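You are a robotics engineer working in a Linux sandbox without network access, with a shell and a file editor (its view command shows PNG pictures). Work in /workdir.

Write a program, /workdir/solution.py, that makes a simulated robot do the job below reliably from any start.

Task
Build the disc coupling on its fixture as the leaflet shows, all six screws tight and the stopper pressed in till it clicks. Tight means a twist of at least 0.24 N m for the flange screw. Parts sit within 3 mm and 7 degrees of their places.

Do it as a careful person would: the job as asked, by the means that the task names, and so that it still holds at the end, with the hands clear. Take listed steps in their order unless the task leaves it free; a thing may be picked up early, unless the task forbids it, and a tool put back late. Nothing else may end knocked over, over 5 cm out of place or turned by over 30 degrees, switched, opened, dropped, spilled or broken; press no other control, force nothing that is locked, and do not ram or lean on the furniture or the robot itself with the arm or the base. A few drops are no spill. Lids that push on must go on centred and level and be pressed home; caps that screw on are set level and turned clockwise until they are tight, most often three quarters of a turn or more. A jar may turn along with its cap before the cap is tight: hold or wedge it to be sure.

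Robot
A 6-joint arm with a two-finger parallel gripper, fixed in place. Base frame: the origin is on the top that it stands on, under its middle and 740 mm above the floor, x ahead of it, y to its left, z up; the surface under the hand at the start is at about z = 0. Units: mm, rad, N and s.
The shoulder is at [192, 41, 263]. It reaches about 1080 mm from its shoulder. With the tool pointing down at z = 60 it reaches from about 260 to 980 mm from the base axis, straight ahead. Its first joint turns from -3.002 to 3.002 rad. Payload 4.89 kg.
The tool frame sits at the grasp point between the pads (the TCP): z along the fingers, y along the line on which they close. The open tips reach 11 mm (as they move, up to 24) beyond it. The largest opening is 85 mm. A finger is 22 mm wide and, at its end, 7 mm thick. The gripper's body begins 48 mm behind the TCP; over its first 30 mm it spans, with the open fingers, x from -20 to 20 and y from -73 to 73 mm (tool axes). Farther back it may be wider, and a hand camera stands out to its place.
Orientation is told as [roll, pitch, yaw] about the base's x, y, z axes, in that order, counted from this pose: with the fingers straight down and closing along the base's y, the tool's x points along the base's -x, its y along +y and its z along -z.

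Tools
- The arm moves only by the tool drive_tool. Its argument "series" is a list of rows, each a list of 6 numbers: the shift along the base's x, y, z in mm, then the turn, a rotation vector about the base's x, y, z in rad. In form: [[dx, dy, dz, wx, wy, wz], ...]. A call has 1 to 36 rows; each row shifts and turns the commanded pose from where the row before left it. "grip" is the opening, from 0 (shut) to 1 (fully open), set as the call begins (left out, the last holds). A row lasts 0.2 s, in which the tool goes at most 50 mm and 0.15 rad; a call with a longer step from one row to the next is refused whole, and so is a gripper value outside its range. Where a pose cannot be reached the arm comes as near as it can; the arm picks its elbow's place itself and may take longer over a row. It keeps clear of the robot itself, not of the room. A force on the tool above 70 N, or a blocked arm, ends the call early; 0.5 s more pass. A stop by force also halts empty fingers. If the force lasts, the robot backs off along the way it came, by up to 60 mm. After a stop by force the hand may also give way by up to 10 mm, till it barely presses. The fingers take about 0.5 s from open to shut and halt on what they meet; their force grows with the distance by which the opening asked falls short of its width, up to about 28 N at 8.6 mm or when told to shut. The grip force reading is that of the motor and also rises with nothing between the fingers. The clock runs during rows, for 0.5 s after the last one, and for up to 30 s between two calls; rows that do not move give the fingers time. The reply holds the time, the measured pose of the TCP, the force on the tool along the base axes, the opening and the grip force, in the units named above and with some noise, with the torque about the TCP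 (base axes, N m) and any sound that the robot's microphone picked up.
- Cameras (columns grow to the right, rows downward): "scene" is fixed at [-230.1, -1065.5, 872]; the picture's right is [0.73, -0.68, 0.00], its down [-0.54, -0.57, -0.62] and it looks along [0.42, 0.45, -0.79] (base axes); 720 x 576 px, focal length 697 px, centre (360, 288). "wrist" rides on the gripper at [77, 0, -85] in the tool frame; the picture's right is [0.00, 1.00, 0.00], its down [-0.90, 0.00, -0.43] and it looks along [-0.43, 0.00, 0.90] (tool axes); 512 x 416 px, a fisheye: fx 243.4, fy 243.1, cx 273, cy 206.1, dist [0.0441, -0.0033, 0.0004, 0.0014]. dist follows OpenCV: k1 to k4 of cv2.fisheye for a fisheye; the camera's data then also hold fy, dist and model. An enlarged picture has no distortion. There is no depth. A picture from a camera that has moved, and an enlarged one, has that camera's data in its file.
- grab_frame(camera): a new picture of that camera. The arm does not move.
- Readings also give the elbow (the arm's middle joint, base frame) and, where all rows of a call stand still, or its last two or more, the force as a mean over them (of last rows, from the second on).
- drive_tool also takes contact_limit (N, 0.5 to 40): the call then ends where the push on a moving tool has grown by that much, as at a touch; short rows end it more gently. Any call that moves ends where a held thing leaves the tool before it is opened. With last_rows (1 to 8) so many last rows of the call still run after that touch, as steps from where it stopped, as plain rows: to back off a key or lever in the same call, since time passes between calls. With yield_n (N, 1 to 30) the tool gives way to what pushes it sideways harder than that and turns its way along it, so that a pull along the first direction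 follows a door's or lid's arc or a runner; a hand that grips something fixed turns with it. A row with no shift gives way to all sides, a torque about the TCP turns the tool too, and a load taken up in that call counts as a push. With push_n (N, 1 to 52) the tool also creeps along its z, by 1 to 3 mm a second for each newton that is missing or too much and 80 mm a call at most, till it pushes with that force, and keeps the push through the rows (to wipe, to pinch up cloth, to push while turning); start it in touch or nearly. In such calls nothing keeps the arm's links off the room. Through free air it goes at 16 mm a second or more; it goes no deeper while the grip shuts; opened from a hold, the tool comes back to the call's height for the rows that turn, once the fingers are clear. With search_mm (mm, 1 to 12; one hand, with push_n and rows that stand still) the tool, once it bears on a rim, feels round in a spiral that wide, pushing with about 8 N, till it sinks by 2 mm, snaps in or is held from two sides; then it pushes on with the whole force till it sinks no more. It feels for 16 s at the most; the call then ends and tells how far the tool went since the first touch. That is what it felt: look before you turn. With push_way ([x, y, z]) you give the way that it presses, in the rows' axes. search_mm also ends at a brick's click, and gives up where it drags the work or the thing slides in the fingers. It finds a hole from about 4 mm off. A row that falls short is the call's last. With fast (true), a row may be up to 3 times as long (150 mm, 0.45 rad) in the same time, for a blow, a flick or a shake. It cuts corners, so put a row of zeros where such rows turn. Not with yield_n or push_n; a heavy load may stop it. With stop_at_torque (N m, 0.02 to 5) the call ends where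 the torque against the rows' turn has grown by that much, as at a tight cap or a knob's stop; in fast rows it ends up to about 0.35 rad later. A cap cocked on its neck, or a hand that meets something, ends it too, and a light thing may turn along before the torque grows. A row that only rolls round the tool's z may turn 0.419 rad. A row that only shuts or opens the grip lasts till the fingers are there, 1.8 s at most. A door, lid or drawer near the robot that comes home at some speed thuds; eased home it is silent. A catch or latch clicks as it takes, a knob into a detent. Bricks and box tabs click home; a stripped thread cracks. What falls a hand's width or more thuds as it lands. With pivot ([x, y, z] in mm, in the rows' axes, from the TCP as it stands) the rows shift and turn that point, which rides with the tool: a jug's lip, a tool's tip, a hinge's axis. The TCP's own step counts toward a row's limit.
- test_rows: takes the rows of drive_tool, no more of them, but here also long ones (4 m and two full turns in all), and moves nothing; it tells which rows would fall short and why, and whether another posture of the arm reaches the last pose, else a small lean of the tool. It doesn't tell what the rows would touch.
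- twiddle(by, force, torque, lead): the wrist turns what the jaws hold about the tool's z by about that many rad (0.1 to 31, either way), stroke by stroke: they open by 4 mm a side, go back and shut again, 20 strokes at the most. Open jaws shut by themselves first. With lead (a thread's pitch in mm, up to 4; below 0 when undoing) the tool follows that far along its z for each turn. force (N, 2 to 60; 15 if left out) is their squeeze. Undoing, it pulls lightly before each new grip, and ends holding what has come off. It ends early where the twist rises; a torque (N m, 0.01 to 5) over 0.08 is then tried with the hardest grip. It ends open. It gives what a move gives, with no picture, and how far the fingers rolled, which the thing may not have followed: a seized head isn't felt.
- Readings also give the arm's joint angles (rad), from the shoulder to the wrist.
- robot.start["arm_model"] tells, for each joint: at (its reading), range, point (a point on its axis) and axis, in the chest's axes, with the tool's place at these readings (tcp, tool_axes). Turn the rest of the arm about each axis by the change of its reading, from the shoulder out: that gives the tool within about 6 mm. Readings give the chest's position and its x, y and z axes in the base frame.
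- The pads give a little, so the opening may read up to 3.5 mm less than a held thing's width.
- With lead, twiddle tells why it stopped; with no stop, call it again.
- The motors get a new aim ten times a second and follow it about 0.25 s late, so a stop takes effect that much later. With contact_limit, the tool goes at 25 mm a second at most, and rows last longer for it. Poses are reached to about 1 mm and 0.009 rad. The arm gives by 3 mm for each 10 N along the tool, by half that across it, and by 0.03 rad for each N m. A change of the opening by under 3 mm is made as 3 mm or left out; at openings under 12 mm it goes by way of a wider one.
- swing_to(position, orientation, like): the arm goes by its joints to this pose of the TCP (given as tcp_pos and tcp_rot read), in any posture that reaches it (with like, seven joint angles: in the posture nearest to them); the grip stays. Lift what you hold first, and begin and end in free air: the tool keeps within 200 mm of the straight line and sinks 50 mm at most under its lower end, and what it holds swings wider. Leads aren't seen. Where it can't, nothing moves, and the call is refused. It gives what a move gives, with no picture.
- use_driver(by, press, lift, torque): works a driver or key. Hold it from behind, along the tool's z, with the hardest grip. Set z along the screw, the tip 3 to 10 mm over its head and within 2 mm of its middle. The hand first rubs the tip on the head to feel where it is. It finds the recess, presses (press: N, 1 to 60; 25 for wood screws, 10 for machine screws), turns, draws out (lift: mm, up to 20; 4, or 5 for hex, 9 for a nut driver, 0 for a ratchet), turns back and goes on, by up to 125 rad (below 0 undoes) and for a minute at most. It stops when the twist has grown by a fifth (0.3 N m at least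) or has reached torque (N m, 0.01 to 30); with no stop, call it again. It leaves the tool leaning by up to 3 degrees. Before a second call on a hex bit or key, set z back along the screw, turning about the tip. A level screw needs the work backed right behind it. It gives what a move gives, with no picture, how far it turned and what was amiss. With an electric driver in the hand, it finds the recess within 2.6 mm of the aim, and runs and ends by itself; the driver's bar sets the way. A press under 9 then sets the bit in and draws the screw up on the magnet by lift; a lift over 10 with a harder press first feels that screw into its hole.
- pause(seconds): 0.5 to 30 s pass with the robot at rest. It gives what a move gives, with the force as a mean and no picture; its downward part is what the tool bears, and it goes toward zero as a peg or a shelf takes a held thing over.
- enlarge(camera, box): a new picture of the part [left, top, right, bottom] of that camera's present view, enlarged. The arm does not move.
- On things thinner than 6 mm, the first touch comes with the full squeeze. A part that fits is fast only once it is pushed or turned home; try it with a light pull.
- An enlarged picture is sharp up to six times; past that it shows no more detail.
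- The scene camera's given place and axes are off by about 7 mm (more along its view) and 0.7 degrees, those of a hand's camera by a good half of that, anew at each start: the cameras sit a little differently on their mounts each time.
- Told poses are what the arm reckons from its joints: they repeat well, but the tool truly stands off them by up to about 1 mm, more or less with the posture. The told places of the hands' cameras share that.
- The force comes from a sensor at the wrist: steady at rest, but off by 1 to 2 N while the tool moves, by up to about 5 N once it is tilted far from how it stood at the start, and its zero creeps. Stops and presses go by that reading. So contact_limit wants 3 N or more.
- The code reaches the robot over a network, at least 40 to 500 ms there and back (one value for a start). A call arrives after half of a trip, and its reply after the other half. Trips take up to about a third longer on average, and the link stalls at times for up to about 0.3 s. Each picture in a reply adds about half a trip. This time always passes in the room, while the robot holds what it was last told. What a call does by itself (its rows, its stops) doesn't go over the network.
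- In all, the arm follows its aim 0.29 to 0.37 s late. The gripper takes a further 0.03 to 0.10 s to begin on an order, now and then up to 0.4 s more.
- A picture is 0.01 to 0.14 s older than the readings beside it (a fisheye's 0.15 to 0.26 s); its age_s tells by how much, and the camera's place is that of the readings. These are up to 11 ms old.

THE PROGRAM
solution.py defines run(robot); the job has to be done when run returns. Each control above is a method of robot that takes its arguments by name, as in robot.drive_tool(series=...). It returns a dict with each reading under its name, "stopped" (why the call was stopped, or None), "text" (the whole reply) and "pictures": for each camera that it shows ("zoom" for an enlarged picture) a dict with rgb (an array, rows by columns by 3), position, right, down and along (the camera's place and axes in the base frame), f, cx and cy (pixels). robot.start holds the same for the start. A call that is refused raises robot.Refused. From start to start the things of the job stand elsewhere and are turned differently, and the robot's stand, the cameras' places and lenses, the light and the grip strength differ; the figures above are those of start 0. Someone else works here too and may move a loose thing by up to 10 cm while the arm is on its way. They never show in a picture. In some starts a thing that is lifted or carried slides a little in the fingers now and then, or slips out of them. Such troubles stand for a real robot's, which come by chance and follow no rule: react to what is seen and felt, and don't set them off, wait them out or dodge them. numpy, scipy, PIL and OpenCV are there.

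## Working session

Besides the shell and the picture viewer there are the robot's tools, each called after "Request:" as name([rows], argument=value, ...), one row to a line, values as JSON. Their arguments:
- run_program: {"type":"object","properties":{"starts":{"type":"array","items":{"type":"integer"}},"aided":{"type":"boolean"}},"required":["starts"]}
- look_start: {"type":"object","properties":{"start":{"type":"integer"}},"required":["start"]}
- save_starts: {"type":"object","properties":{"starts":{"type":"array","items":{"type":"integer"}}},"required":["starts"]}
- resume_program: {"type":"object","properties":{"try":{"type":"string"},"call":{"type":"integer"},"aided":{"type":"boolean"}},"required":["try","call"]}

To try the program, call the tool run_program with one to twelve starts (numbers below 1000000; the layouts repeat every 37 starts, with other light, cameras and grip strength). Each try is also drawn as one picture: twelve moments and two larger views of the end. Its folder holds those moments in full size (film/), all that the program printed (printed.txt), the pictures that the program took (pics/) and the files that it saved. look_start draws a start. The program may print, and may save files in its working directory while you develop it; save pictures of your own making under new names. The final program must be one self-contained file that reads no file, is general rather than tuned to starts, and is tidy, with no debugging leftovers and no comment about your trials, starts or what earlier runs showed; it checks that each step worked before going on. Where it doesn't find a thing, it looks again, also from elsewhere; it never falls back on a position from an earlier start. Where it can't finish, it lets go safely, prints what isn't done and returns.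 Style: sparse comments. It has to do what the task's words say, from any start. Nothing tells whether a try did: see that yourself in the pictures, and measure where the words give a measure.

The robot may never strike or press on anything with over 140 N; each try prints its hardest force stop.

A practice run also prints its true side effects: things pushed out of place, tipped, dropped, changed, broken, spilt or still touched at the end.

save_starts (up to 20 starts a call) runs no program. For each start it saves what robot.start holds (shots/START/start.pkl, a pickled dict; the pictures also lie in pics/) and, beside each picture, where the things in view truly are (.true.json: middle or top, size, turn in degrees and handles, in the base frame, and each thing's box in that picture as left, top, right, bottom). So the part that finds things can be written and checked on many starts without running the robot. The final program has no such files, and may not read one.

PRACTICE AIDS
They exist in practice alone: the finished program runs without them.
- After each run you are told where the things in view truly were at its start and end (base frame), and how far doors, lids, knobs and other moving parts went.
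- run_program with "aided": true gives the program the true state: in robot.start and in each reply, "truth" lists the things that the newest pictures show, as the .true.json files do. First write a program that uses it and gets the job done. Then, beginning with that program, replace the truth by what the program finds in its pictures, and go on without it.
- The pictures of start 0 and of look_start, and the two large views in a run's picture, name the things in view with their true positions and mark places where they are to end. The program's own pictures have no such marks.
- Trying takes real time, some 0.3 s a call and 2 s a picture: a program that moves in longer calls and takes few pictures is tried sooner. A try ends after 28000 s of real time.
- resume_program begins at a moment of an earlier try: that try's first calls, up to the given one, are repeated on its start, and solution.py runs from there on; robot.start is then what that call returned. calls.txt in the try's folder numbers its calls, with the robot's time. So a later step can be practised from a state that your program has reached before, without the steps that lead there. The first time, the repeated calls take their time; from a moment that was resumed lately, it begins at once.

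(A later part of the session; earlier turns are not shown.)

```bash
cd /workdir; cat src/d_arm.py src/e_survey.py
```

```text
# ---------------------------------------------------------------- the arm

DOWN = np.diag([-1.0, 1.0, -1.0])
FIRST_AXIS = np.array([60.0, 0.0, 263.0])
UPPER_ARM, FOREARM, WRIST_OFFSET, WRIST_LINK, TOOL_LENGTH = 425.0, 392.0, 134.0, 100.0, 242.1
JOINT_LOW = np.array([-2.9, -1.5, 0.16, -1.05, 0.3, -2.98])
JOINT_HIGH = np.array([2.9, 1.85, 2.55, 4.6, 2.84, 2.98])


def solve_arm(T):
    """Joint angles (elbow up) and the centres of elbow and wrist joints, or None out of reach."""
    x, z = T[:3, 0], T[:3, 2]
    wrist = T[:3, 3] - TOOL_LENGTH * z
    w = wrist - FIRST_AXIS
    if np.hypot(w[0], w[1]) < 2 * WRIST_OFFSET:
        return None
    q1 = azimuth(w) - np.arcsin(WRIST_OFFSET / np.hypot(w[0], w[1]))
    out, side = heading(q1), heading(q1 + TAU / 4)
    link = unit(np.cross(z, side))
    far, high = (w - WRIST_LINK * link) @ out, (w - WRIST_LINK * link)[2]
    bend = (far ** 2 + high ** 2 - UPPER_ARM ** 2 - FOREARM ** 2) / (2 * UPPER_ARM * FOREARM)
    if abs(bend) > 1:
        return None
    q3 = np.arccos(bend)
    q2 = np.arctan2(far, high) - np.arctan2(FOREARM * np.sin(q3), UPPER_ARM + FOREARM * bend)
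    q4 = q2 + q3 + np.arctan2(link[2], link @ out)
    q5 = np.arccos(np.clip(z @ side, -1, 1))
    q6 = np.arctan2(np.cross(-link, x) @ z, -link @ x)
    elbow = FIRST_AXIS + UPPER_ARM * (np.sin(q2) * out + np.cos(q2) * UP)
    second = wrist - WRIST_LINK * link
    return np.array([q1, q2, q3, q4, q5, q6]), np.array([elbow, second - WRIST_OFFSET * side, second, wrist])


def allowed(q):
    """Within the joints' ranges, and with the elbow clear of the mast that stands behind the arm."""
    mast = np.interp(q[1], [0.48, 0.72, 0.85, 0.9, 0.95], [-1.87, -2.0, -2.12, -2.22, -2.9])
    return bool(((q > JOINT_LOW) & (q < JOINT_HIGH)).all() and q[0] > mast)


def reachable(T):
    found = solve_arm(T)
    return found is not None and allowed(found[0])


def rolled(T, a):
    return T @ frame([0, 0, 0], turn(UP * a))


def swung(T, a):
    """The pose after a turn of the first joint."""
    return frame(FIRST_AXIS) @ flat(0, 0, 0, a) @ frame(-FIRST_AXIS) @ T


def steps_between(A, B, step, twist):
    """Poses from A to B on a straight line, the last joint turning the way that its range allows."""
    d = B[:3, 3] - A[:3, 3]
    lean = turn_of(swing(A[:3, 2], B[:3, 2])) if angle(A[:3, 2], B[:3, 2]) > 1e-5 else np.zeros(3)
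    roll = yaw_of(inv(frame(B[:3, 3], turn(lean) @ A[:3, :3])) @ B)

    def at(t, roll):
        return rolled(frame(A[:3, 3] + t * d, turn(t * lean) @ A[:3, :3]), t * roll)
    joints = [solve_arm(at(t, roll)) for t in np.linspace(0, 1, 2 + int(abs(roll) * 2 + norm(d) / 150))]
    last = np.array([j[0][5] for j in joints if j is not None])
    if len(last) > 1:
        roll += TAU * round((last[-1] - np.unwrap(last)[-1]) / TAU)
    n = int(max(1, np.ceil(norm(d) / step), np.ceil(np.hypot(norm(lean), roll) / twist)))
    return [at(t, roll) for t in np.linspace(0, 1, n + 1)[1:]]


class Arm:
    """Rows move the commanded pose, so that pose (aim) is reckoned beside the measured one (T)."""

    def __init__(self, robot):
        self.robot = robot
        self.mount, self.clicked = MOUNT, False
        self.lens = robot.start['pictures']['wrist']
        self.read(robot.start)
        self.aim, self.agreed = self.T, 1

    def read(self, reply):
        self.reply = reply
        self.T = frame(reply['tcp_pos'], Rotation.from_euler('xyz', reply['tcp_rot']).as_matrix() @ DOWN)
        self.width = reply['width']
        self.force = np.array(reply.get('mean force', reply['contact_force']), float)
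        self.torque = np.array(reply['torque'], float)
        self.roll = reply['joint angles'][-1]
        self.clicked |= any(line.startswith('heard') and ('snap' in line or 'click' in line)
                            for line in reply.get('text', '').split('\n'))
        return reply

    def run(self, poses, free=False, **options):
        """One row to each pose. Gives True when all rows ran."""
        for k in range(0, len(poses), 36):
            rows, aim = [], self.aim
            for T in poses[k:k + 36]:
                row = gap(aim, T)
                row = np.r_[row[:3].round(1), row[3:].round(3)]
                rows.append([float(v) for v in row])
                aim = nudged(aim, row)
            reply = self.read(self.robot.drive_tool(series=rows, **options))
            options.pop('grip', None)
            self.aim, off = aim, gap(aim, self.T)
            short = reply['stopped'] or 'out of reach' in reply['text']
            if short or 'search_mm' in options:
                self.aim, self.agreed = self.T, 0
            elif 'push_n' in options:
                self.aim, self.agreed = shifted(aim, UP * off[2]), 0
            elif free:
                self.agreed = 1 if norm(off[:3]) > 1.6 or norm(off[3:]) > 0.015 else self.agreed + 1
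                self.aim = nudged(aim, off / min(self.agreed, 5))
            if short:
                return False
        return True

    def follow(self, poses, step=45.0, twist=0.14, rest=0, **options):
        path = [self.aim]
        for T in poses:
            path += steps_between(path[-1], T, step, twist)
        return self.run(path[1:] + path[-1:] * rest, **options)

    def grip(self, width, rest=3):
        self.run([self.aim] * rest, grip=float(np.clip(width / 85.1, 0, 1)))

    def zoom(self, points, margin=4.0):
        """An enlarged wrist picture that holds these points, or None if they are out of view."""
        q = carry(inv(self.T @ self.mount), points)
        lens = self.lens
        uv = fisheye(q, lens['dist']) * [lens['f'], lens['fy']] + [lens['cx'], lens['cy']]
        size = np.array(lens['rgb'].shape[1::-1])
        uv = np.clip(uv, 0, size)
        pad = margin * lens['f'] / np.linalg.norm(q, axis=1).min()
        middle, half = (uv.max(0) + uv.min(0)) / 2, max(np.ptp(uv, axis=0).max() / 2 + pad, 43)
        if not ((middle > 15) & (middle < size - 15)).all():
            return None
        return self.enlarge([*np.maximum(middle - half, 0), *np.minimum(middle + half, size)])

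    def enlarge(self, box):
        reply = self.robot.enlarge(camera='wrist', box=[int(round(v)) for v in box])
        return View(reply['pictures']['zoom'], self.mount, self.width)


# ---------------------------------------------------------------- finding things

class Grid:
    """Square cells on the table, round the origin of frame T and along its axes."""

    def __init__(self, T, cell, half=750.0):
        self.cell, self.n = cell, int(2 * half / cell)
        self.T = T @ frame([-half, -half, -T[2, 3]])
        i, j = np.mgrid[:self.n, :self.n]
        self.points = carry(self.T, np.dstack([j, i, 0 * i]) * cell)

    def thrown(self, view, image, z):
        """The image as it lies on the level z."""
        lens = np.array([[view.f, 0, view.centre[0]], [0, view.f, view.centre[1]], [0, 0, 1]])
        plane = np.column_stack([self.T[:3, :2] * self.cell, self.T[:3, 3] + UP * z - view.eye])
        return cv2.warpPerspective(image, lens @ view.C[:3, :3].T @ plane, (self.n, self.n),
                                   flags=cv2.INTER_NEAREST | cv2.WARP_INVERSE_MAP)

    def mean(self, image, r0, r1):
        """The mean over a ring round each cell."""
        k = int(r1 / self.cell)
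        r = np.hypot(*np.mgrid[-k:k + 1, -k:k + 1]) * self.cell
        kernel = ((r >= r0) & (r <= r1)).astype(np.float32)
        return cv2.filter2D(image, -1, kernel / kernel.sum())

    def cell_of(self, P):
        return carry(inv(self.T), P)[:, :2] / self.cell

    def within(self, point, radius):
        return np.hypot(self.points[..., 0] - point[0], self.points[..., 1] - point[1]) < radius

    def footprint(self, thing, margin, levels=None):
        """The cells within margin of the thing at any of these levels."""
        near = self.within(thing.middle, thing.shape.radius + margin)
        levels = np.arange(0, thing.corners[:, 2].max() + 3, 6.0) if levels is None else np.array(levels)
        near[near] = (thing.distance(self.points[near] + levels[:, None, None] * UP) < margin).any(0)
        return near


# For each kind: colours, their level, a ring that shows them, a ring that does not, the turn that repeats it.
SIGNS = {'fixture': ((GREY, WARM), 9, (0, 50), (70, 95), TAU),
         'rack': ((WARM,), 23, (0, 68), (86, 100), TAU / 2),
         'holder': ((GREY, DARK, RED), 30, (0, 28), (45, 60), TAU / 4),
         'thick hub': ((GREY,), 14, (14, 44), (49, 58), TAU / 3),
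         'thin hub': ((BLUE,), 8, (14, 44), (49, 58), TAU / 3),
         'disc': ((GREY, DARK, WARM), 12, (24, 40), (0, 16), TAU / 3),
         'stopper': ((WARM,), 15, (0, 11), (16, 22), 0),
         'screw': ((DARK,), 8, (0, 7), (22, 30), TAU),
         'bush': ((GREY,), 11, (4, 9), (13, 18), 0)}
# How a small part lies on its side: the tilt of its axis, and a point on the axis with its height.
LYING = {'screw': (1.36, -3.0, 8.0), 'bush': (TAU / 4, 8.0, 9.5), 'stopper': (1.15, 10.0, 12.7)}


def lying(kind, point, head, tilt=None, rise=0.0):
    usual, along, height = LYING[kind]
    T = flat(point[0], point[1], height + rise, head) @ frame([0, 0, 0], turn([0, tilt or usual, 0]))
    return T @ frame(-along * UP)


def is_near_big(point, others):
    return any(t.distance(point[None])[0] < 24 for t in others if t.shape.radius > 30)


def rest_poses(kind, point, others):
    """Groups of poses in which a thing of this kind may rest at the point."""
    heads = np.arange(0, TAU, 0.2)
    if kind == 'screw':
        rests = [(None, 0)] + [(1.83, 1.5), (1.0, 6.0), (None, 9.0)] * is_near_big(point + UP * 6, others)
        return [[lying(kind, point, head, *rest) for head in heads] for rest in rests] + \
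            [[frame(point + UP * HEAD_TOP, DOWN)]]
    turns = np.arange(0, SIGNS[kind][4] or 0.01, 0.08)
    groups = [[flat(point[0], point[1], 0, a) for a in turns]]
    if kind in LYING:
        groups.append([lying(kind, point, head) for head in heads])
    if kind == 'stopper':
        groups.append([frame(point + UP * 18, DOWN)])
    return groups


def is_propped(screw, others):
    """True if something bears a lying screw both near its head and along its shank, and nothing passes through it."""
    along, r = np.r_[7, 1, -3:-28:-3], np.r_[6.5, 9, [3.8] * 9]
    axis = carry(screw.T, along[:, None] * UP)
    under, inside = (np.min([P[:, 2], *(t.distance(P) for t in others)], axis=0)
                     for P in (axis - (r[:, None] + 1.2) * UP, axis))
    return (under[:3] < 1.5).any() and (under[3:] < 1.5).any() and (inside > 0.5 * r - 2).all()


def likeness(views, thing, others):
    """1 where the thing's marks have its colour and, for a small one, the mat shows round it; else less."""
    def share(P, colours):
        seen = np.concatenate([view.labels_at(P, [thing] * (thing.kind != 'key') + others) for view in views])
        return (np.isin(seen, colours).sum() + 0.5) / ((seen > 0).sum() + 1)
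    like = min(1.0, 0.1 + 1.6 * share(carry(thing.T, thing.shape.marks), [thing.shape.colour]))
    if thing.shape.radius < 30 and thing.middle[2] < 20:
        r = thing.shape.radius + 8
        P = thing.middle + np.stack(np.meshgrid(*[np.linspace(-r, r, 17)] * 2, [0]), -1).reshape(-1, 3)
        like *= min(1.0, 0.3 + share(P[np.abs(thing.distance(P) - 7) < 3.5] * [1, 1, 0], [MAT]))
    if thing.kind == 'screw' and abs(thing.T[2, 2]) < 0.8 and not is_propped(thing, others):
        like *= 0.75
    if thing.kind == 'stopper':
        # It is evenly bright, where a sleeve of the same colour has a dark bore.
        red = sample(views[0].tone, views[0].project(carry(thing.T, thing.shape.marks)))[:, 0]
        like *= min(1.0, np.mean(red > 0.66 * np.percentile(red, 90)) + 0.1) ** 2
    return like


def best_views(views, point, radius, count):
    """The views that show a place best, each from another spot."""
    rated, chosen = [], []
    for view in views:
        P = point + ring(radius, 0, 8)
        share = view.inside(view.project(P), 3)
        share = (share & ~view.hidden(P, ())).mean() if share.any() else 0
        if share > 0.45:
            rated.append((share ** 3 * min(view.scale(point), 2.0) * unit(view.eye - point)[2] ** 3, view))
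    for _, view in sorted(rated, key=lambda r: -r[0]):
        if all(norm(view.eye - other.eye) > 20 for other in chosen):
            chosen.append(view)
    return chosen[:count]


def fitted(views, kind, poses, reach, others, loose, keep=3):
    """The best fit of edges and colours that starts from these poses, as (score, thing)."""
    fits, near = [], views[0].scale(poses[0][:3, 3]) > 3.5
    for _, T in search(views[0], model(kind), poses, reach, others, 5 if near else 2 + (reach > 15), keep):
        T, score = refine(views, model(kind), T, np.array(loose), others, sigmas=CLOSE if near else FAR)
        fits.append((score * likeness(views, Thing(kind, T), others), Thing(kind, T)))
    return max(fits, key=lambda fit: fit[0])


def hunted(views, thing, spread, reach, others, axes=np.eye(3), count=400):
    """The best fit within a spread of shifts and turns, each round drawing new poses nearer to the best ones."""
    chance, view, centred = np.random.default_rng(0), views[0], frame(-thing.shape.middle)
    shapes, poses, near = [Thing(thing.kind, centred)], [thing.T @ inv(centred)], view.scale(thing.middle)
    for share in (1, 0.45, 0.2):
        jolts = (chance.normal(size=(int(count * share ** 0.7), 2, 3)) * np.reshape(spread, (2, 3)) * share) @ axes.T
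        poses += [nudged(poses[k % len(poses)], d.ravel()) for k, d in enumerate(jolts)]
        blur = int(np.clip(near * (0.8 + share), 2, 8))
        poses = [T for _, T in search(view, shapes, poses, reach if share == 1 else min(reach, 6), others, blur, 10)]
    fits = []
    for T in poses[:5]:
        T, score = refine(views, shapes, T, np.maximum(spread, [min(reach, 3)] * 2 + [0] * 4), others, axes)
        fit = Thing(thing.kind, T @ centred)
        fits.append((score * likeness(views, fit, others), fit))
    return max(fits, key=lambda fit: fit[0])


def best_rest(views, kind, point, others):
    """The likeliest way in which a thing of this kind rests near the point, the usual way tried first."""
    best = (-1.0, None)
    for k, poses in enumerate(rest_poses(kind, point, others)):
        give = 0.12 if kind == 'screw' and k else 0.003
        loose = [9, 9, 0.3 + 15 * give, give, give, 0.3]
        score, thing = fitted(views, kind, poses, 6 + 0.35 * SIGNS[kind][2][1], others, loose)
        best = max(best, (score - (0.12 if kind == 'bush' else 0.05) * (k > 0), thing), key=lambda fit: fit[0])
        if best[0] > {'screw': 0.85, 'stopper': 1.0}.get(kind, 0.68):
            break
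    return best


def beside(point, things, reach=110):
    return [t for t in things if t.distance(point[None])[0] < reach]


def clash(a, b):
    if a.kind == b.kind:
        return norm(a.middle - b.middle) < 14
    return not {a.kind, b.kind} & {'key', 'rack'} and b.distance(a.middle[None])[0] < 1


def find(kind, views, grid, known, count, odds):
    """Things of a kind beside those that are known, the best first; odds weighs each cell of the grid."""
    if kind == 'key':
        return find_key(views, grid, known, odds)
    colours, level, inner, outer, _ = SIGNS[kind]
    labels = np.array([grid.thrown(view, view.open_labels, level) for view in views])
    share = (np.isin(labels, colours).sum(0) / np.maximum((labels > 0).sum(0), 1)).astype(np.float32)
    for thing in known:
        if kind != 'screw' or thing.kind != 'fixture':
            share[grid.footprint(thing, 1.5, [min(level, thing.corners[:, 2].max() - 1)])] = 0
    response = (grid.mean(share, *inner) - grid.mean(share, *outer)) * odds
    found = []

    def keep(score, thing):
        score *= sample(odds, grid.cell_of(thing.middle[None]))[0]
        if score > 0.36 and not any(clash(thing, other) for other in known):
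            rivals = [fit for fit in found if clash(thing, fit[1])]
            if all(score > fit[0] for fit in rivals):
                found[:] = [fit for fit in found if fit not in rivals] + [(score, thing)]
    for rack in [t for t in known if t.kind == 'rack' and kind == 'screw']:
        for hole in carry(rack.T, RACK_HOLES):
            chosen = best_views(views, hole, 20, 3)
            if chosen:
                keep(*fitted(chosen, kind, [frame(hole + UP * 10)], 3, beside(hole, known), [2, 2, 2, .05, .05, 1e-3]))
    for _ in range(2 * count + (6 if inner[1] < 20 else 2)):
        at = np.unravel_index(response.argmax(), response.shape)
        if response[at] < 0.15 or sum(score > 0.75 for score, _ in found) >= count:
            break
        point = grid.points[at]
        response[grid.within(point, max(inner[1] + 4, 18))] = 0
        chosen = best_views(views, point + UP * level, inner[1] + 14, 3)
        if chosen:
            keep(*best_rest(chosen, kind, point, beside(point, known)))
    found.sort(key=lambda fit: -fit[0])
    if kind in WIDE and not (found and found[0][0] > 0.75):
        places = [t.middle for _, t in found[:1]] + [t.middle for t in known if t.kind in ('fixture', 'rack')]
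        return find_leaning(kind, views, known, places) or found[:1]
    return found[:count]


def top_of(things, P):
    """The height of the highest of these things over each point."""
    levels = np.arange(0.5, 100)
    columns = (P * [1, 1, 0])[..., None, :] + levels[:, None] * UP
    return np.max([((t.distance(columns) < 0) * (levels + 0.5)).max(-1) for t in things] + [0 * P[..., 0]], axis=0)


def find_leaning(kind, views, known, places):
    """A wide part that rests on other things near one of the places, in a list that may be empty."""
    for place in places:
        others, chosen = beside(place, known), best_views(views, place, 80, 3)
        if chosen:
            z = 8 + 0.6 * top_of(others, place + ring(30, 0)).mean()
            score, thing = hunted(chosen, Thing(kind, flat(*place[:2], z)), [0, 0, 12, 0.14, 0.14, 0.7], 75, others)
            if score > 0.7:
                return [(score, thing)]
    return []


def find_perched(kind, views, base, known):
    """A small part that lies on the base or on what is built there, as (score, thing)."""
    chance, view, others = np.random.default_rng(0), views[0], beside(base.middle, known)
    view.pass_over(others)
    rests = [T for group in rest_poses(kind, np.zeros(3), []) for T in group * (16 // len(group) or 1)]
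    rests += [frame(UP * 4)] * 8 * (kind == 'screw')
    P = carry(base.T, chance.uniform(base.shape.lo, base.shape.hi, (1500, 3))) * [1, 1, 0]
    P[:, 2] = np.sort(top_of(others, P[:, None] + ring(5, 0, 5)))[:, 3]
    poses = [nudged(rests[k % len(rests)], np.r_[p, chance.normal(size=3) * 0.15]) for k, p in enumerate(P)]
    fits, tried = [(0.0, None)], []
    for _, T in search(view, model(kind), poses, 10, others, 3, 300):
        thing = Thing(kind, T)
        if len(tried) < 8 and likeness(views, thing, others) > 0.5 and \
                not any(clash(thing, other) for other in tried + [t for t in others if t.kind == kind]):
            tried.append(thing)
            fits.append(hunted(views, thing, [0, 0, 4, 0.2, 0.2, 0.2], 4, others, count=120))
    return max(fits, key=lambda fit: fit[0])


def red_patch(view, point):
    """The pixels of the large red patches near a point."""
    red = cv2.morphologyEx((view.labels == RED).astype(np.uint8), cv2.MORPH_OPEN, np.ones((3, 3), np.uint8))
    uv = np.argwhere(red)[:, ::-1]
    uv = uv[np.linalg.norm(uv - view.project(point), axis=1) < 85 * view.scale(point)]
    patch = ndimage.label(red)[0][uv[:, 1], uv[:, 0]]
    sizes = np.bincount(patch, minlength=1)
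    return uv[sizes[patch] > 0.1 * sizes.max()]


def key_misfit(view, patch, R, tips):
    """For many poses of the key: how ill the handle fills the red patch, and the shaft the dark streak."""
    (balls, r), ways = SHAPES['key'].cushions[0], ring(1, 0, 16)[:, :2].T
    P = np.vstack([balls, UP * 81]) @ R.transpose(0, 2, 1) + tips[:, None]
    scale = view.scale(P)[..., None]
    off = ((view.project(P) @ ways + r * scale).max(1) - (patch @ ways).max(0)) / scale.mean(1)
    shaft = np.array([-16, -11, -7, 0, 3, 7, 12, 20, 30, 40, 50, 60, 70])
    uv = view.project(tips[:, None] + R[:, None, :, 2] * shaft[:, None])
    u, v = np.clip(uv.round().astype(int), 0, view.size - 1).T
    wrong = (np.isin(view.labels[v, u].T, (DARK, RED)) != (shaft >= 0)) & view.inside(uv)
    return np.log1p(np.abs(off)).mean(1) + wrong.mean(1)


def key_fit(views, T, along, spread, others, axes=np.eye(3)):
    """The key's pose as (score, thing), sought within a spread of shifts and turns about a place on its axis."""
    patches = [(view, red_patch(view, carry(T, UP * KEY_GRIP))) for view in views]
    patches = [(view, patch) for view, patch in patches if len(patch) > 150]
    chance, spread, d = np.random.default_rng(0), np.array(spread), np.zeros((1, 6))
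    pivot = T @ frame(UP * along)
    for share in (1, 1, 0.5, 0.25, 0.12, 0.06, 0.03):
        d = np.vstack([d, chance.choice(d, 3000) * (share < 1) + chance.normal(size=(3000, 6)) * spread * share])
        R = Rotation.from_rotvec(d[:, 3:] @ axes.T).as_matrix() @ T[:3, :3]
        tips = pivot[:3, 3] + d[:, :3] @ axes.T - R[:, :, 2] * along
        cost = sum(key_misfit(*seen, R, tips) for seen in patches) + 0.1 * np.maximum(-tips[:, 2], 0)
        d = d[np.argsort(cost + 0.004 * ((d / spread) ** 2).sum(1))[:30]]
    shapes, fits = [Thing('key', frame(-UP * along))], []
    for start, give in ((pivot, 0.007), (nudged(pivot, (d[0].reshape(2, 3) @ axes.T).ravel()), 0.1)):
        T, score = refine(views, shapes, start, np.minimum(spread, [3, 3, 3, give, give, 0.1]), others, axes, FAR)
        key = Thing('key', T @ shapes[0].T)
        fits.append((score * likeness(views, key, others), key))
    return fits[1] if fits[1][0] > fits[0][0] + 0.03 else fits[0]


def key_rest(views, point, others):
    """The best of all poses of the key that have its handle near the point."""
    view = views[0]
    ray = view.C[:3, :3] @ np.r_[red_patch(view, point).mean(0) - view.centre, view.f]
    point = view.eye + ray * (point - view.eye)[2] / ray[2]
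    fits = [key_fit(views, frame(point - UP * KEY_GRIP), KEY_GRIP, [3, 3, 30, 1, 1, 1], others, swing(UP, -ray))]
    for a in np.arange(4) * TAU / 4:
        T = fits[0][1].T @ frame(UP * KEY_GRIP, turn([a, 0, 0])) @ frame(-UP * KEY_GRIP)
        fits.append(key_fit(views, T, KEY_GRIP, [2, 2, 6, 0.15, 0.15, 0.15], others))
    return max(fits, key=lambda fit: fit[0])


def find_key(views, grid, known, odds):
    """The key, where pictures from two spots or more agree on something red."""
    signs = [np.select([view.open_labels == RED, view.open_labels > 0], [1, -1]).astype(np.float32) for view in views]
    levels, found = np.arange(12, 110, 15.0), []
    votes = np.array([grid.mean(sum(grid.thrown(*seen, z) for seen in zip(views, signs)), 0, 6) * odds for z in levels])
    for _ in range(3):
        k, *at = np.unravel_index(votes.argmax(), votes.shape)
        point = grid.points[tuple(at)] + UP * levels[k]
        chosen = [view for view in best_views(views, point, 60, 3) if len(red_patch(view, point)) > 150]
        if votes.max() > 0.6 and len(chosen) > 1:
            score, key = key_rest(chosen, point, beside(point, known))
            if score > 0.6 and sample(odds, grid.cell_of(carry(key.T, UP[None] * KEY_GRIP)))[0] > 0:
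                found.append((score, key))
        votes[:, grid.within(point, 90)] = 0
    return sorted(found, key=lambda fit: -fit[0])[:1]


def held_key(view, key, others):
    """The key's (score, pose) in the hand; the pads keep its handle, or else its shaft, flat between them."""
    by_shaft = view.width < 10
    along = carry(inv(key.T) @ view.tool, UP * tip_reach(view.width))[2] if by_shaft else KEY_GRIP
    hold = inv(view.tool) @ key.T @ frame(UP * along)
    axis = hold[:3, 2 if by_shaft else np.abs(hold[1, :3]).argmax()]
    hold = frame(hold[:3, 3] * [1, 0, 1], swing(axis, axis * ([1, 0, 1] if by_shaft else [0, 1, 0])) @ hold[:3, :3])
    T, spread, axes = view.tool @ hold @ frame(-UP * along), [6, 0.3, 6, 0.003, 0.2, 0.003], view.tool[:3, :3]
    if by_shaft:
        spread, axes = [1.5, 0.3, 6, 0.003, 0.05, 0.25], np.column_stack([np.cross(axes[:, 1], T[:3, 2]), axes[:, 1], T[:3, 2]])
    score, key = key_fit([view], T, along, spread, others, axes)
    return score, key.T


def held_part(view, thing, others):
    """A part's (score, pose) in the hand. A picture hardly tells its distance, so a slide is sought along the pads."""
    shapes, (_, closing, along) = model(thing.kind), view.tool[:3, :3].T
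    across = unit(np.cross(closing, thing.middle - view.eye))
    axes, loose = np.column_stack([across, closing, np.cross(across, closing)]), np.array([1, .3, .2, .01, .02, .01])
    best, score = refine([view], shapes, thing.T, loose, others, axes)
    if score < 0.72 and thing.kind in WIDE:
        axes = np.column_stack([np.cross(closing, thing.T[:3, 2]), closing, thing.T[:3, 2]])
        rival, fit = hunted([view], thing, [2, 0.5, 3, 0.03, 0.12, 0.15], 5, others, axes)
        return (rival, fit.T) if rival > score + 0.05 else (score, best)
    if score < 0.65:
        pivot = carry(thing.T, UP * GRASPS[thing.kind][2])
        poses = [frame(pivot, turn(closing * a)) @ frame(-pivot) @ thing.T for a in np.arange(-8, 9) * 0.05]
        for _, T in search(view, shapes, poses, 8, others, 5, 3, np.array([along, 0.1 * closing])):
            T, rival = refine([view], shapes, T, loose, others, axes)
            if rival > score + 0.15:
                best, score = T, rival
    return score, best


LEVELS = np.array([10.0, 20.0, 35.0, 60.0, 100.0, 140.0, 200.0, 280.0])


def heights_seen(views, grid):
    """For each cell, the lowest level at which some picture looks through it onto the mat."""
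    mats = [cv2.erode((view.labels == MAT).astype(np.uint8), np.ones((7, 7), np.uint8)) for view in views]
    height = np.full((grid.n, grid.n), LEVELS[-1])
    for z in np.r_[LEVELS[-2::-1], 0]:
        height[sum(grid.thrown(view, mat, z) for view, mat in zip(views, mats)) > 0] = z
    return height


def find_leaflet(height, grid):
    """The board that leans back behind the fixture; the grid's x points to the front."""
    mid = grid.n // 2
    edge = mid - int(np.median((height[mid - 15:mid + 15, mid::-1] == LEVELS[-1]).argmax(1)))
    runs = ndimage.label(height[:, edge - 2] > 0)[0]
    rows = np.flatnonzero(runs == np.median(runs[mid - 15:mid + 15]))
    shape, half = Shape(), (np.ptp(rows) + 1) * grid.cell / 2
    shape.prism(rectangle(half, 150, (0, 150)), -70, 0, (half, 150), (0, 150))
    foot = np.array([edge + 0.5, rows.mean(), 0]) * grid.cell
    return Thing('leaflet', grid.T @ frame(foot, turn([0, -0.49, 0]) @ np.eye(3)[[2, 0, 1]]), shape.close())
```

```bash
cd /workdir; cat src/f_plan.py
```

```text
# ---------------------------------------------------------------- planning

BLOCKED = 100.0
TURNS = np.arange(24) * TAU / 24

# For each kind: its width in the jaws and their opening, the grasp's place on its axis,
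# the least and the greatest depth of that place in the pads, and how far the tips may sink below it.
GRASPS = {'thick hub': (36.0, 60.0, 21.5, 0.0, 6.0, 6.0), 'thin hub': (36.0, 60.0, 21.5, 0.0, 6.0, 6.0),
          'disc': (82.8, 85.1, 7.0, 0.0, 3.0, 3.0), 'bush': (19.0, 34.0, 7.5, 0.0, 3.0, 3.0),
          'stopper': (26.0, 42.0, 12.5, 0.0, 3.0, 3.0), 'screw': (18.0, 32.0, 0.75, 3.5, 5.0, 9.0)}
TIP_HEIGHT = 1.4

Grip = namedtuple('Grip', 'tool width opening cost')
Plan = namedtuple('Plan', 'cost thing grip target', defaults=(BLOCKED, None, None, None))


def upright_tool(point, yaw):
    return frame(point, turn(UP * yaw) @ DOWN)


def lean_of(tool):
    return angle(tool[:3, 2], -UP)


def lean_cost(lean):
    return 10 * lean ** 2 + 6 * lean


def grip_at(point, closing, lean, width, opening, least, most, sink, floor=0.0):
    """The hand closes along a line through the point and leans about that line, its lowest corner kept up."""
    z = turn(closing * lean) @ unit(closing * closing[2] - UP)
    x = np.cross(closing, z)
    sink = min(sink, point[2] - floor * (floor > 3) - TIP_HEIGHT - abs(closing[2]) * (opening / 2 + 6.6))
    inset = np.clip((sink + least * z[2]) / max(abs(x[2]), 1e-3), 3.5, 11)
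    depth = np.clip((sink - inset * abs(x[2])) / -z[2], 0.7 * least, most)
    tool = frame(point + x * np.sign(x[2]) * (11 - inset) - z * (tip_reach(width) - depth),
                 np.column_stack([x, closing, z]))
    oblique = max(0.8 - unit(carry(tool, MOUNT[:3, 3]) - point)[2], 0)
    return Grip(tool, width, opening, lean_cost(lean_of(tool)) + 8 * oblique + 25 * abs(closing[2]))


def tip_shows(hold):
    """True if the camera sees past the handle to the tip of a key that is held like this."""
    eye = carry(inv(hold), MOUNT[:3, 3])
    return not SHAPES['key'].hides((3.1 * unit(eye * [1, 1, 0]) + UP * 4)[None], eye, 0.0)[0]


def key_grips(key):
    """By the handle's sides, the leans counted from straight behind; if it lies, also by the shaft or across an arm."""
    (_, y, z), found = key.T[:3, :3].T, []
    holds = [(0, KEY_GRIP, y, 0, (16.0, 34.0, 12.0, 28.5 if z[2] > 0.8 else 17.0, 40.0))]
    if abs(z[2]) < 0.9:
        holds += [(0, along, unit(np.cross(UP, z)), 24 - 0.2 * along - sink, (6.4, 20.0, 3.0, 8.0, sink))
                  for along in (20, 38, 52) for sink in (4.5, 8.0)]
        holds += [(x, KEY_GRIP, z, 12, (19.8, 32.0, 3.0, 9.0, 5.5)) for x in (22, -22)]
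    for x, along, closing, extra, sizes in holds:
        for way in (closing, -closing) if abs(closing[2]) < 0.72 else ():
            down = unit(way * way[2] - UP)
            leans = np.arctan2(np.cross(z, down) @ way, -z @ down) + np.arange(-30, 31) * 0.113
            for lean in leans[np.abs(leans) < 1.15]:
                grip = grip_at(carry(key.T, [x, 0, along]), way, lean, *sizes)
                if not extra or key.distance(carry(grip.tool, hand_cloud(round(grip.opening))[0])).min() > 3:
                    found.append(grip._replace(cost=grip.cost + extra + 15 * (not tip_shows(inv(grip.tool) @ key.T))))
    return sorted(found, key=lambda grip: grip.cost)


def grips(thing, makeshift=False):
    """All ways to take hold of a thing, the plainest first; makeshift ones serve only to move it aside."""
    if thing.kind == 'key':
        return key_grips(thing)
    if thing.kind in WIDE and tilt_of(thing.T) > 0.02:
        level = Thing(thing.kind, flat(0, 0))
        found = [grip._replace(tool=thing.T @ grip.tool) for grip in grips(level, makeshift)]
        return sorted((g._replace(cost=g.cost + 12 * abs(g.tool[2, 1])) for g in found), key=lambda grip: grip.cost)
    width, opening, along, least, most, sink = GRASPS[thing.kind]
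    point, axis = carry(thing.T, UP * along), thing.T[:3, 2]
    ways, leans, floor = [heading(a) for a in TURNS], np.arange(-6, 7) * 0.17, 0.0
    on_side = thing.kind in LYING and abs(axis[2]) < 0.8
    if thing.kind == 'disc':
        ways = [heading(yaw_of(thing.T) + TAU / 4 + a) for a in TURNS[::4]]
    elif on_side:
        across, leans = unit(np.cross(UP, axis)), np.arange(-10, 11) * 0.113
        ways = [side * turn(axis * roll) @ across for side in (1, -1) for roll in (0, 0.11, -0.11)]
        least, sink, floor = max(least, 1.5), 9.0, point[2] - width / 2

    def family(extra, point, ways, *sizes, leans=leans):
        found = [grip_at(point, way, lean, *sizes) for way in ways for lean in leans]
        return [grip._replace(cost=grip.cost + extra) for grip in found]
    found = family(0, point, ways, width, opening, least, most, sink, floor)
    if thing.kind in LYING:
        found += family(6, point, ways, width, width + 6, least, most, sink, floor)
    if makeshift and thing.kind in LYING and not on_side:
        between = [heading(a + TAU / 48) for a in TURNS]
        found += family(4, point, ways + between, width, width + 9, least, most, sink, leans=(0.6, 0.76, 0.93, 1.1))
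        if thing.kind == 'screw':
            found += family(12, carry(thing.T, UP * 5.5), ways, 13.0, 24.0, 1.0, 3.0, 3.5)
    if makeshift and thing.kind == 'screw' and on_side:
        aslant = [turn(axis * roll) @ way for way in ways[::3] for roll in (0.2, -0.2, 0.3, -0.3)]
        found += family(6, point, aslant, width, width + 6, 2.5, most, sink, floor)
        floor = min(floor, carry(thing.T, -UP * SHANK)[2] - 3)
        for along in (-15, -21):
            by_shank = family(10, carry(thing.T, UP * along), ways[::3], 7.6, 17.0, 2.0, 3.5, 4.5, floor)
            found += [grip for grip in by_shank if grip.tool[:3, 2] @ axis > -0.17]
        if 0 < axis[2] < 0.35:
            ends = [side * unit(axis * [1, 1, 0]) for side in (1, -1)]
            found += family(12, thing.middle - UP, ends, 35.3, 50.0, 1.0, 4.0, 9.0, floor)
    if makeshift and thing.kind in LYING:
        level = [grip for grip in found if abs(grip.tool[2, 0]) < 0.05]
        found += [grip._replace(tool=grip.tool @ frame([x, 0, 0]), cost=grip.cost + 5)
                  for grip in level for x in (-6.5, 6.5)]
    return sorted(found, key=lambda grip: grip.cost)


def release_width(width):
    return min(width + 11, 85.1)


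@lru_cache(None)
def body_cloud(kind):
    shape = SHAPES[kind]
    lines = [np.linspace(a, b, 2 + int((b - a) / 14)) for a, b in zip(shape.lo, shape.hi)]
    P = np.stack(np.meshgrid(*lines), -1).reshape(-1, 3)
    return P[shape.distance(P) < 8]


def within_reach(T):
    """The pose itself or, if it is too far out, the nearest towards the arm's base."""
    inward = unit((FIRST_AXIS - T[:3, 3]) * [1, 1, 0])
    return next((P for P in (shifted(T, inward * d) for d in range(0, 200, 8)) if reachable(P)), T)


def way_up(T, level, shun_mast):
    """Corners from a pose up to a level; near the mast the arm may swing away from it as it rises."""
    tops = [shifted(T, UP * d) for d in np.linspace(max(level - T[2, 3], 0), 0, 8)]
    found = solve_arm(tops[0])
    if not shun_mast or found is None or found[0][0] > -1.82:
        return [within_reach(tops[0])]
    return [next((P for P in tops if reachable(P)), T), swung(tops[0], -1.8 - found[0][0])]


class Room:
    """The things that are known, and a map of heights for all else."""

    def __init__(self, grid, height, things):
        self.grid, self.things, self.banned, self.daring = grid, things, [], 0.0
        self.leaflet = find_leaflet(height, grid)
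        height[grid.footprint(self.leaflet, 20, np.arange(0, 260, 20.0))] = 0
        front = np.flatnonzero((height == 0).sum(0) > 20).max()
        height[:, front - 3:] = 0
        self.height = height
        self.update()

    def update(self):
        for thing in self.things:
            self.height[self.grid.footprint(thing, 10 + 0.45 * thing.corners[:, 2].max())] = 0
        height = np.maximum(self.height, 140 * ndimage.binary_opening(self.height > 0, np.ones((6, 6))))
        self.maps = np.dstack([ndimage.distance_transform_edt(height <= z) * self.grid.cell
                               for z in np.r_[0, LEVELS[:-1]]]).astype(np.float32)

    def unknown(self, P):
        """How far each point is from all that the map holds."""
        i, j = np.clip(self.grid.cell_of(P).round().astype(int), 0, self.grid.n - 1).T
        return np.hypot(self.maps[j, i], np.maximum(P[:, 2:] - LEVELS, 0)).min(1)

    def crowding(self, P, rooms, skip=(), floor=0.0):
        """A cost for how near the points come to anything: BLOCKED or more if they lack their room."""
        low = (P[:, 2] - rooms).min() - floor
        spares = [max((self.unknown(P) - rooms).min() - 6, -5)] + [low] * int(low < 0)
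        lo, hi = (P - rooms[:, None]).min(0), (P + rooms[:, None]).max(0)
        for thing in [*self.things, self.leaflet]:
            middle, reach = thing.middle, thing.shape.radius + 6
            if thing not in skip and (middle > lo - reach).all() and (middle < hi + reach).all():
                near = ((P - middle) ** 2).sum(1) < (rooms + reach) ** 2
                if near.any():
                    spares.append((thing.distance(P[near]) - rooms[near]).min())
        spares = np.array(spares)
        return float((0.15 * np.clip(6 - spares, 0, 6) ** 2 + (spares < 0) * (BLOCKED - 10 * spares)).sum())

    def robot_cloud(self, tool, width, joints):
        P, rooms = hand_cloud(round(width))
        links = np.vstack([np.linspace(joints[0], joints[1], 6), joints[2:]])
        return np.vstack([carry(tool, P), links]), np.r_[rooms, np.full(len(links), 60.0)]

    def pose_cost(self, tool, widths, skip, rise, give=0.0):
        """What it costs to stand at a pose that is entered from above, and the last joint's angle there."""
        found, top = solve_arm(tool), shifted(tool, UP * rise)
        if found is None or not allowed(found[0]) or not reachable(top) or abs(found[0][5]) > 2.85:
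            return 3 * BLOCKED, 0.0
        if found[0][0] < -1.8 and not reachable(shifted(tool, UP * (rise + 60))):
            return 3 * BLOCKED, 0.0
        cost = 6.0 * (not reachable(shifted(top, 14 * unit((tool[:3, 3] - FIRST_AXIS) * [1, 1, 0]))))
        cost += 12.0 * sum(norm(gap(T, tool) * [1, 1, 1, 40, 40, 40]) < 14 for T in self.banned)
        for width in widths:
            if cost < BLOCKED:
                P, rooms = self.robot_cloud(tool, width, found[1])
                cost += self.crowding(P, rooms - give - self.daring, skip)
        return cost, found[0][5]

    def grip_cost(self, thing, grip, skip=(), give=0.0):
        widths = grip.width, grip.opening
        cost, roll = self.pose_cost(grip.tool, widths, (thing, *skip), hover_of(thing.kind) + 8, give)
        return cost + grip.cost, roll

    def can_grip(self, thing, skip=()):
        return any(self.grip_cost(thing, grip, skip)[0] < BLOCKED for grip in grips(thing, True))

    def dragging(self, thing):
        """The best pose for the shut finger tips on top of a thing and the way to draw it, or None."""
        P = carry(thing.T, thing.shape.edges[:, :3])
        crown, best = P[P[:, 2] > P[:, 2].max() - 0.4].mean(0), (BLOCKED / 2, None)
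        others = [t for t in self.things if t is not thing] + [self.leaflet]
        for way in map(heading, TURNS):
            ahead = crown * [1, 1, 0] + UP * 6 + way * np.array([[18], [45], [70]])
            clear = np.min([self.unknown(ahead), *(t.distance(ahead) for t in others)], axis=0).clip(None, 40).mean()
            jam = max(0.0, *(-t.distance(P + way * 10).min() for t in others))
            for side in (way, -way):
                tool = upright_tool(crown - 7 * way + UP * tip_reach(0), azimuth(side))
                cost = max(self.pose_cost(shifted(tool, way * s), (0,), (thing,), 40)[0] for s in (0, 24))
                best = min(best, (cost + 5 * jam - 2 * clear, (tool, way * 24)), key=lambda choice: choice[0])
        return best[1]

    def placing(self, thing, hold, width, targets, roll, memory, bound=BLOCKED, give=0.0):
        """The best target for a thing held like this, as (cost, pose); low targets are preferred."""
        best = (bound, None)
        for T in targets:
            tool = T @ inv(hold)
            cost = lean_cost(lean_of(tool)) + 0.5 * max(T[2, 3] - targets[0][2, 3], 0) * (thing.kind != 'key')
            if cost < best[0]:
                name = (tool[:3] * [30, 30, 30, 1.5]).round().astype(int).tobytes()
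                if name not in memory:
                    memory[name] = self.pose_cost(tool, (width, release_width(width)), (thing,), 48, give)
                cost += memory[name][0] + 0.25 * abs(memory[name][1] - roll)
                best = min(best, (cost, T), key=lambda choice: choice[0])
        return best

    def plan(self, things, targets, roll, skip=(), makeshift=False):
        """The best way to bring one of these things to one of the targets; its thing is None if there is none."""
        best, memory, choices = Plan(), {}, []
        ups = np.array([T[2, :3] for T in targets])
        for thing in things:
            bound = BLOCKED
            for grip in grips(thing, makeshift):
                turned = np.arccos(np.clip((ups @ (-grip.tool[:3, 2] @ thing.T[:3, :3])).max(), -1, 1))
                least = lean_cost(turned)
                if turned < (1.2 if makeshift else 0.95) and grip.cost + least < bound:
                    cost, grip_roll = self.grip_cost(thing, grip, skip)
                    cost += 0.25 * abs(grip_roll - roll)
                    bound = min(bound, cost + least + 25)
                    choices.append((cost + least, cost, grip_roll, thing, grip))
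        for least, cost, grip_roll, thing, grip in sorted(choices, key=lambda choice: choice[0]):
            if least < best.cost:
                hold = inv(grip.tool) @ thing.T
                more, T = self.placing(thing, hold, grip.width, targets, grip_roll, memory, best.cost - cost)
                best = best if T is None else Plan(cost + more, thing, grip, T)
        return best

    def handy(self, thing, poses, targets, count):
        """Those of the poses from which the thing could best go on to one of the targets."""
        was, rated = thing.T, []
        for thing.T in poses:
            rated.append((self.plan([thing], targets, 0.0).cost, thing.T))
        thing.T = was
        return [T for cost, T in sorted(rated, key=lambda r: r[0])[:count] if cost < BLOCKED]

    def free_spots(self, thing, count):
        """Open places on the table, in easy reach and apart from each other."""
        P = self.grid.points[::4, ::4].reshape(-1, 3)
        far = np.linalg.norm((P - FIRST_AXIS)[:, :2], axis=1)
        P = P[(far > 520) & (far < 750) & (self.height[::4, ::4].ravel() == 0)]
        P = P[np.abs(carry(inv(self.things[0].T), P)[:, :2]).max(1) < 270]
        clear = np.min([self.unknown(P)] + [t.distance(P + UP * 6) - 30 * (t.shape.radius > 75)
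                                            for t in [*self.things, self.leaflet] if t is not thing], axis=0)
        worth = np.minimum(clear, 75 + thing.shape.radius) - 0.03 * np.linalg.norm(P - thing.middle, axis=1)
        spots = []
        for k in np.argsort(-worth):
            if len(spots) < count and clear[k] > thing.shape.radius + 12 and all(norm(P[k] - p) > 70 for p in spots):
                spots.append(P[k])
        return spots

    def way_cost(self, corners, width, load, hold, bound):
        cargo = carry(hold, body_cloud(load.kind)) if load else np.zeros((0, 3))
        poses = corners[:1] + [T for a, b in zip(corners, corners[1:]) for T in steps_between(a, b, 24, 0.2)]
        worst = 0.0
        for T in poses:
            found = solve_arm(T)
            if found is None or not allowed(found[0]):
                worst = max(worst, 1.5 * BLOCKED)
            if found is not None:
                P, rooms = self.robot_cloud(T, width, found[1])
                worst = max(worst, self.crowding(np.vstack([P, carry(T, cargo)]),
                                                 np.r_[rooms, np.zeros(len(cargo))] + 10, (load,), 26))
            if worst >= bound:
                break
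        return worst

    def route(self, start, goal, width, load=None, hold=None):
        """Corners of the lowest way that is clear: up, across and down, perhaps by way of an upright pose."""
        best = (np.inf, None)
        for level, detour in [(z, None) for z in (0, 70, 90, 110, 135, 165, 200)] + \
                [(z, k) for z in (100, 135, 200, 260, 340) for k in range(4)]:
            up, down = (way_up(T, level, detour is not None) for T in (start, goal))
            a, b = up[-1], down[-1]
            middle = 0.3 * (a[:3, 3] + b[:3, 3]) + 0.4 * (self.things[0].middle * [1, 1, 0] + UP * max(level, a[2, 3]))
            righted = [within_reach(frame(middle, swing(T[:3, 2], -UP) @ T[:3, :3])) for T in (a, b)]
            corners = up + ([], righted[:1], righted[1:], righted)[detour or 0] + down[::-1]
            best = min(best, (self.way_cost(corners, width, load, hold, best[0]), corners), key=lambda way: way[0])
            if best[0] < BLOCKED:
                break
        return best[1] + [goal]


def hover_of(kind):
    return 55.0 if kind == 'key' else 38.0
```

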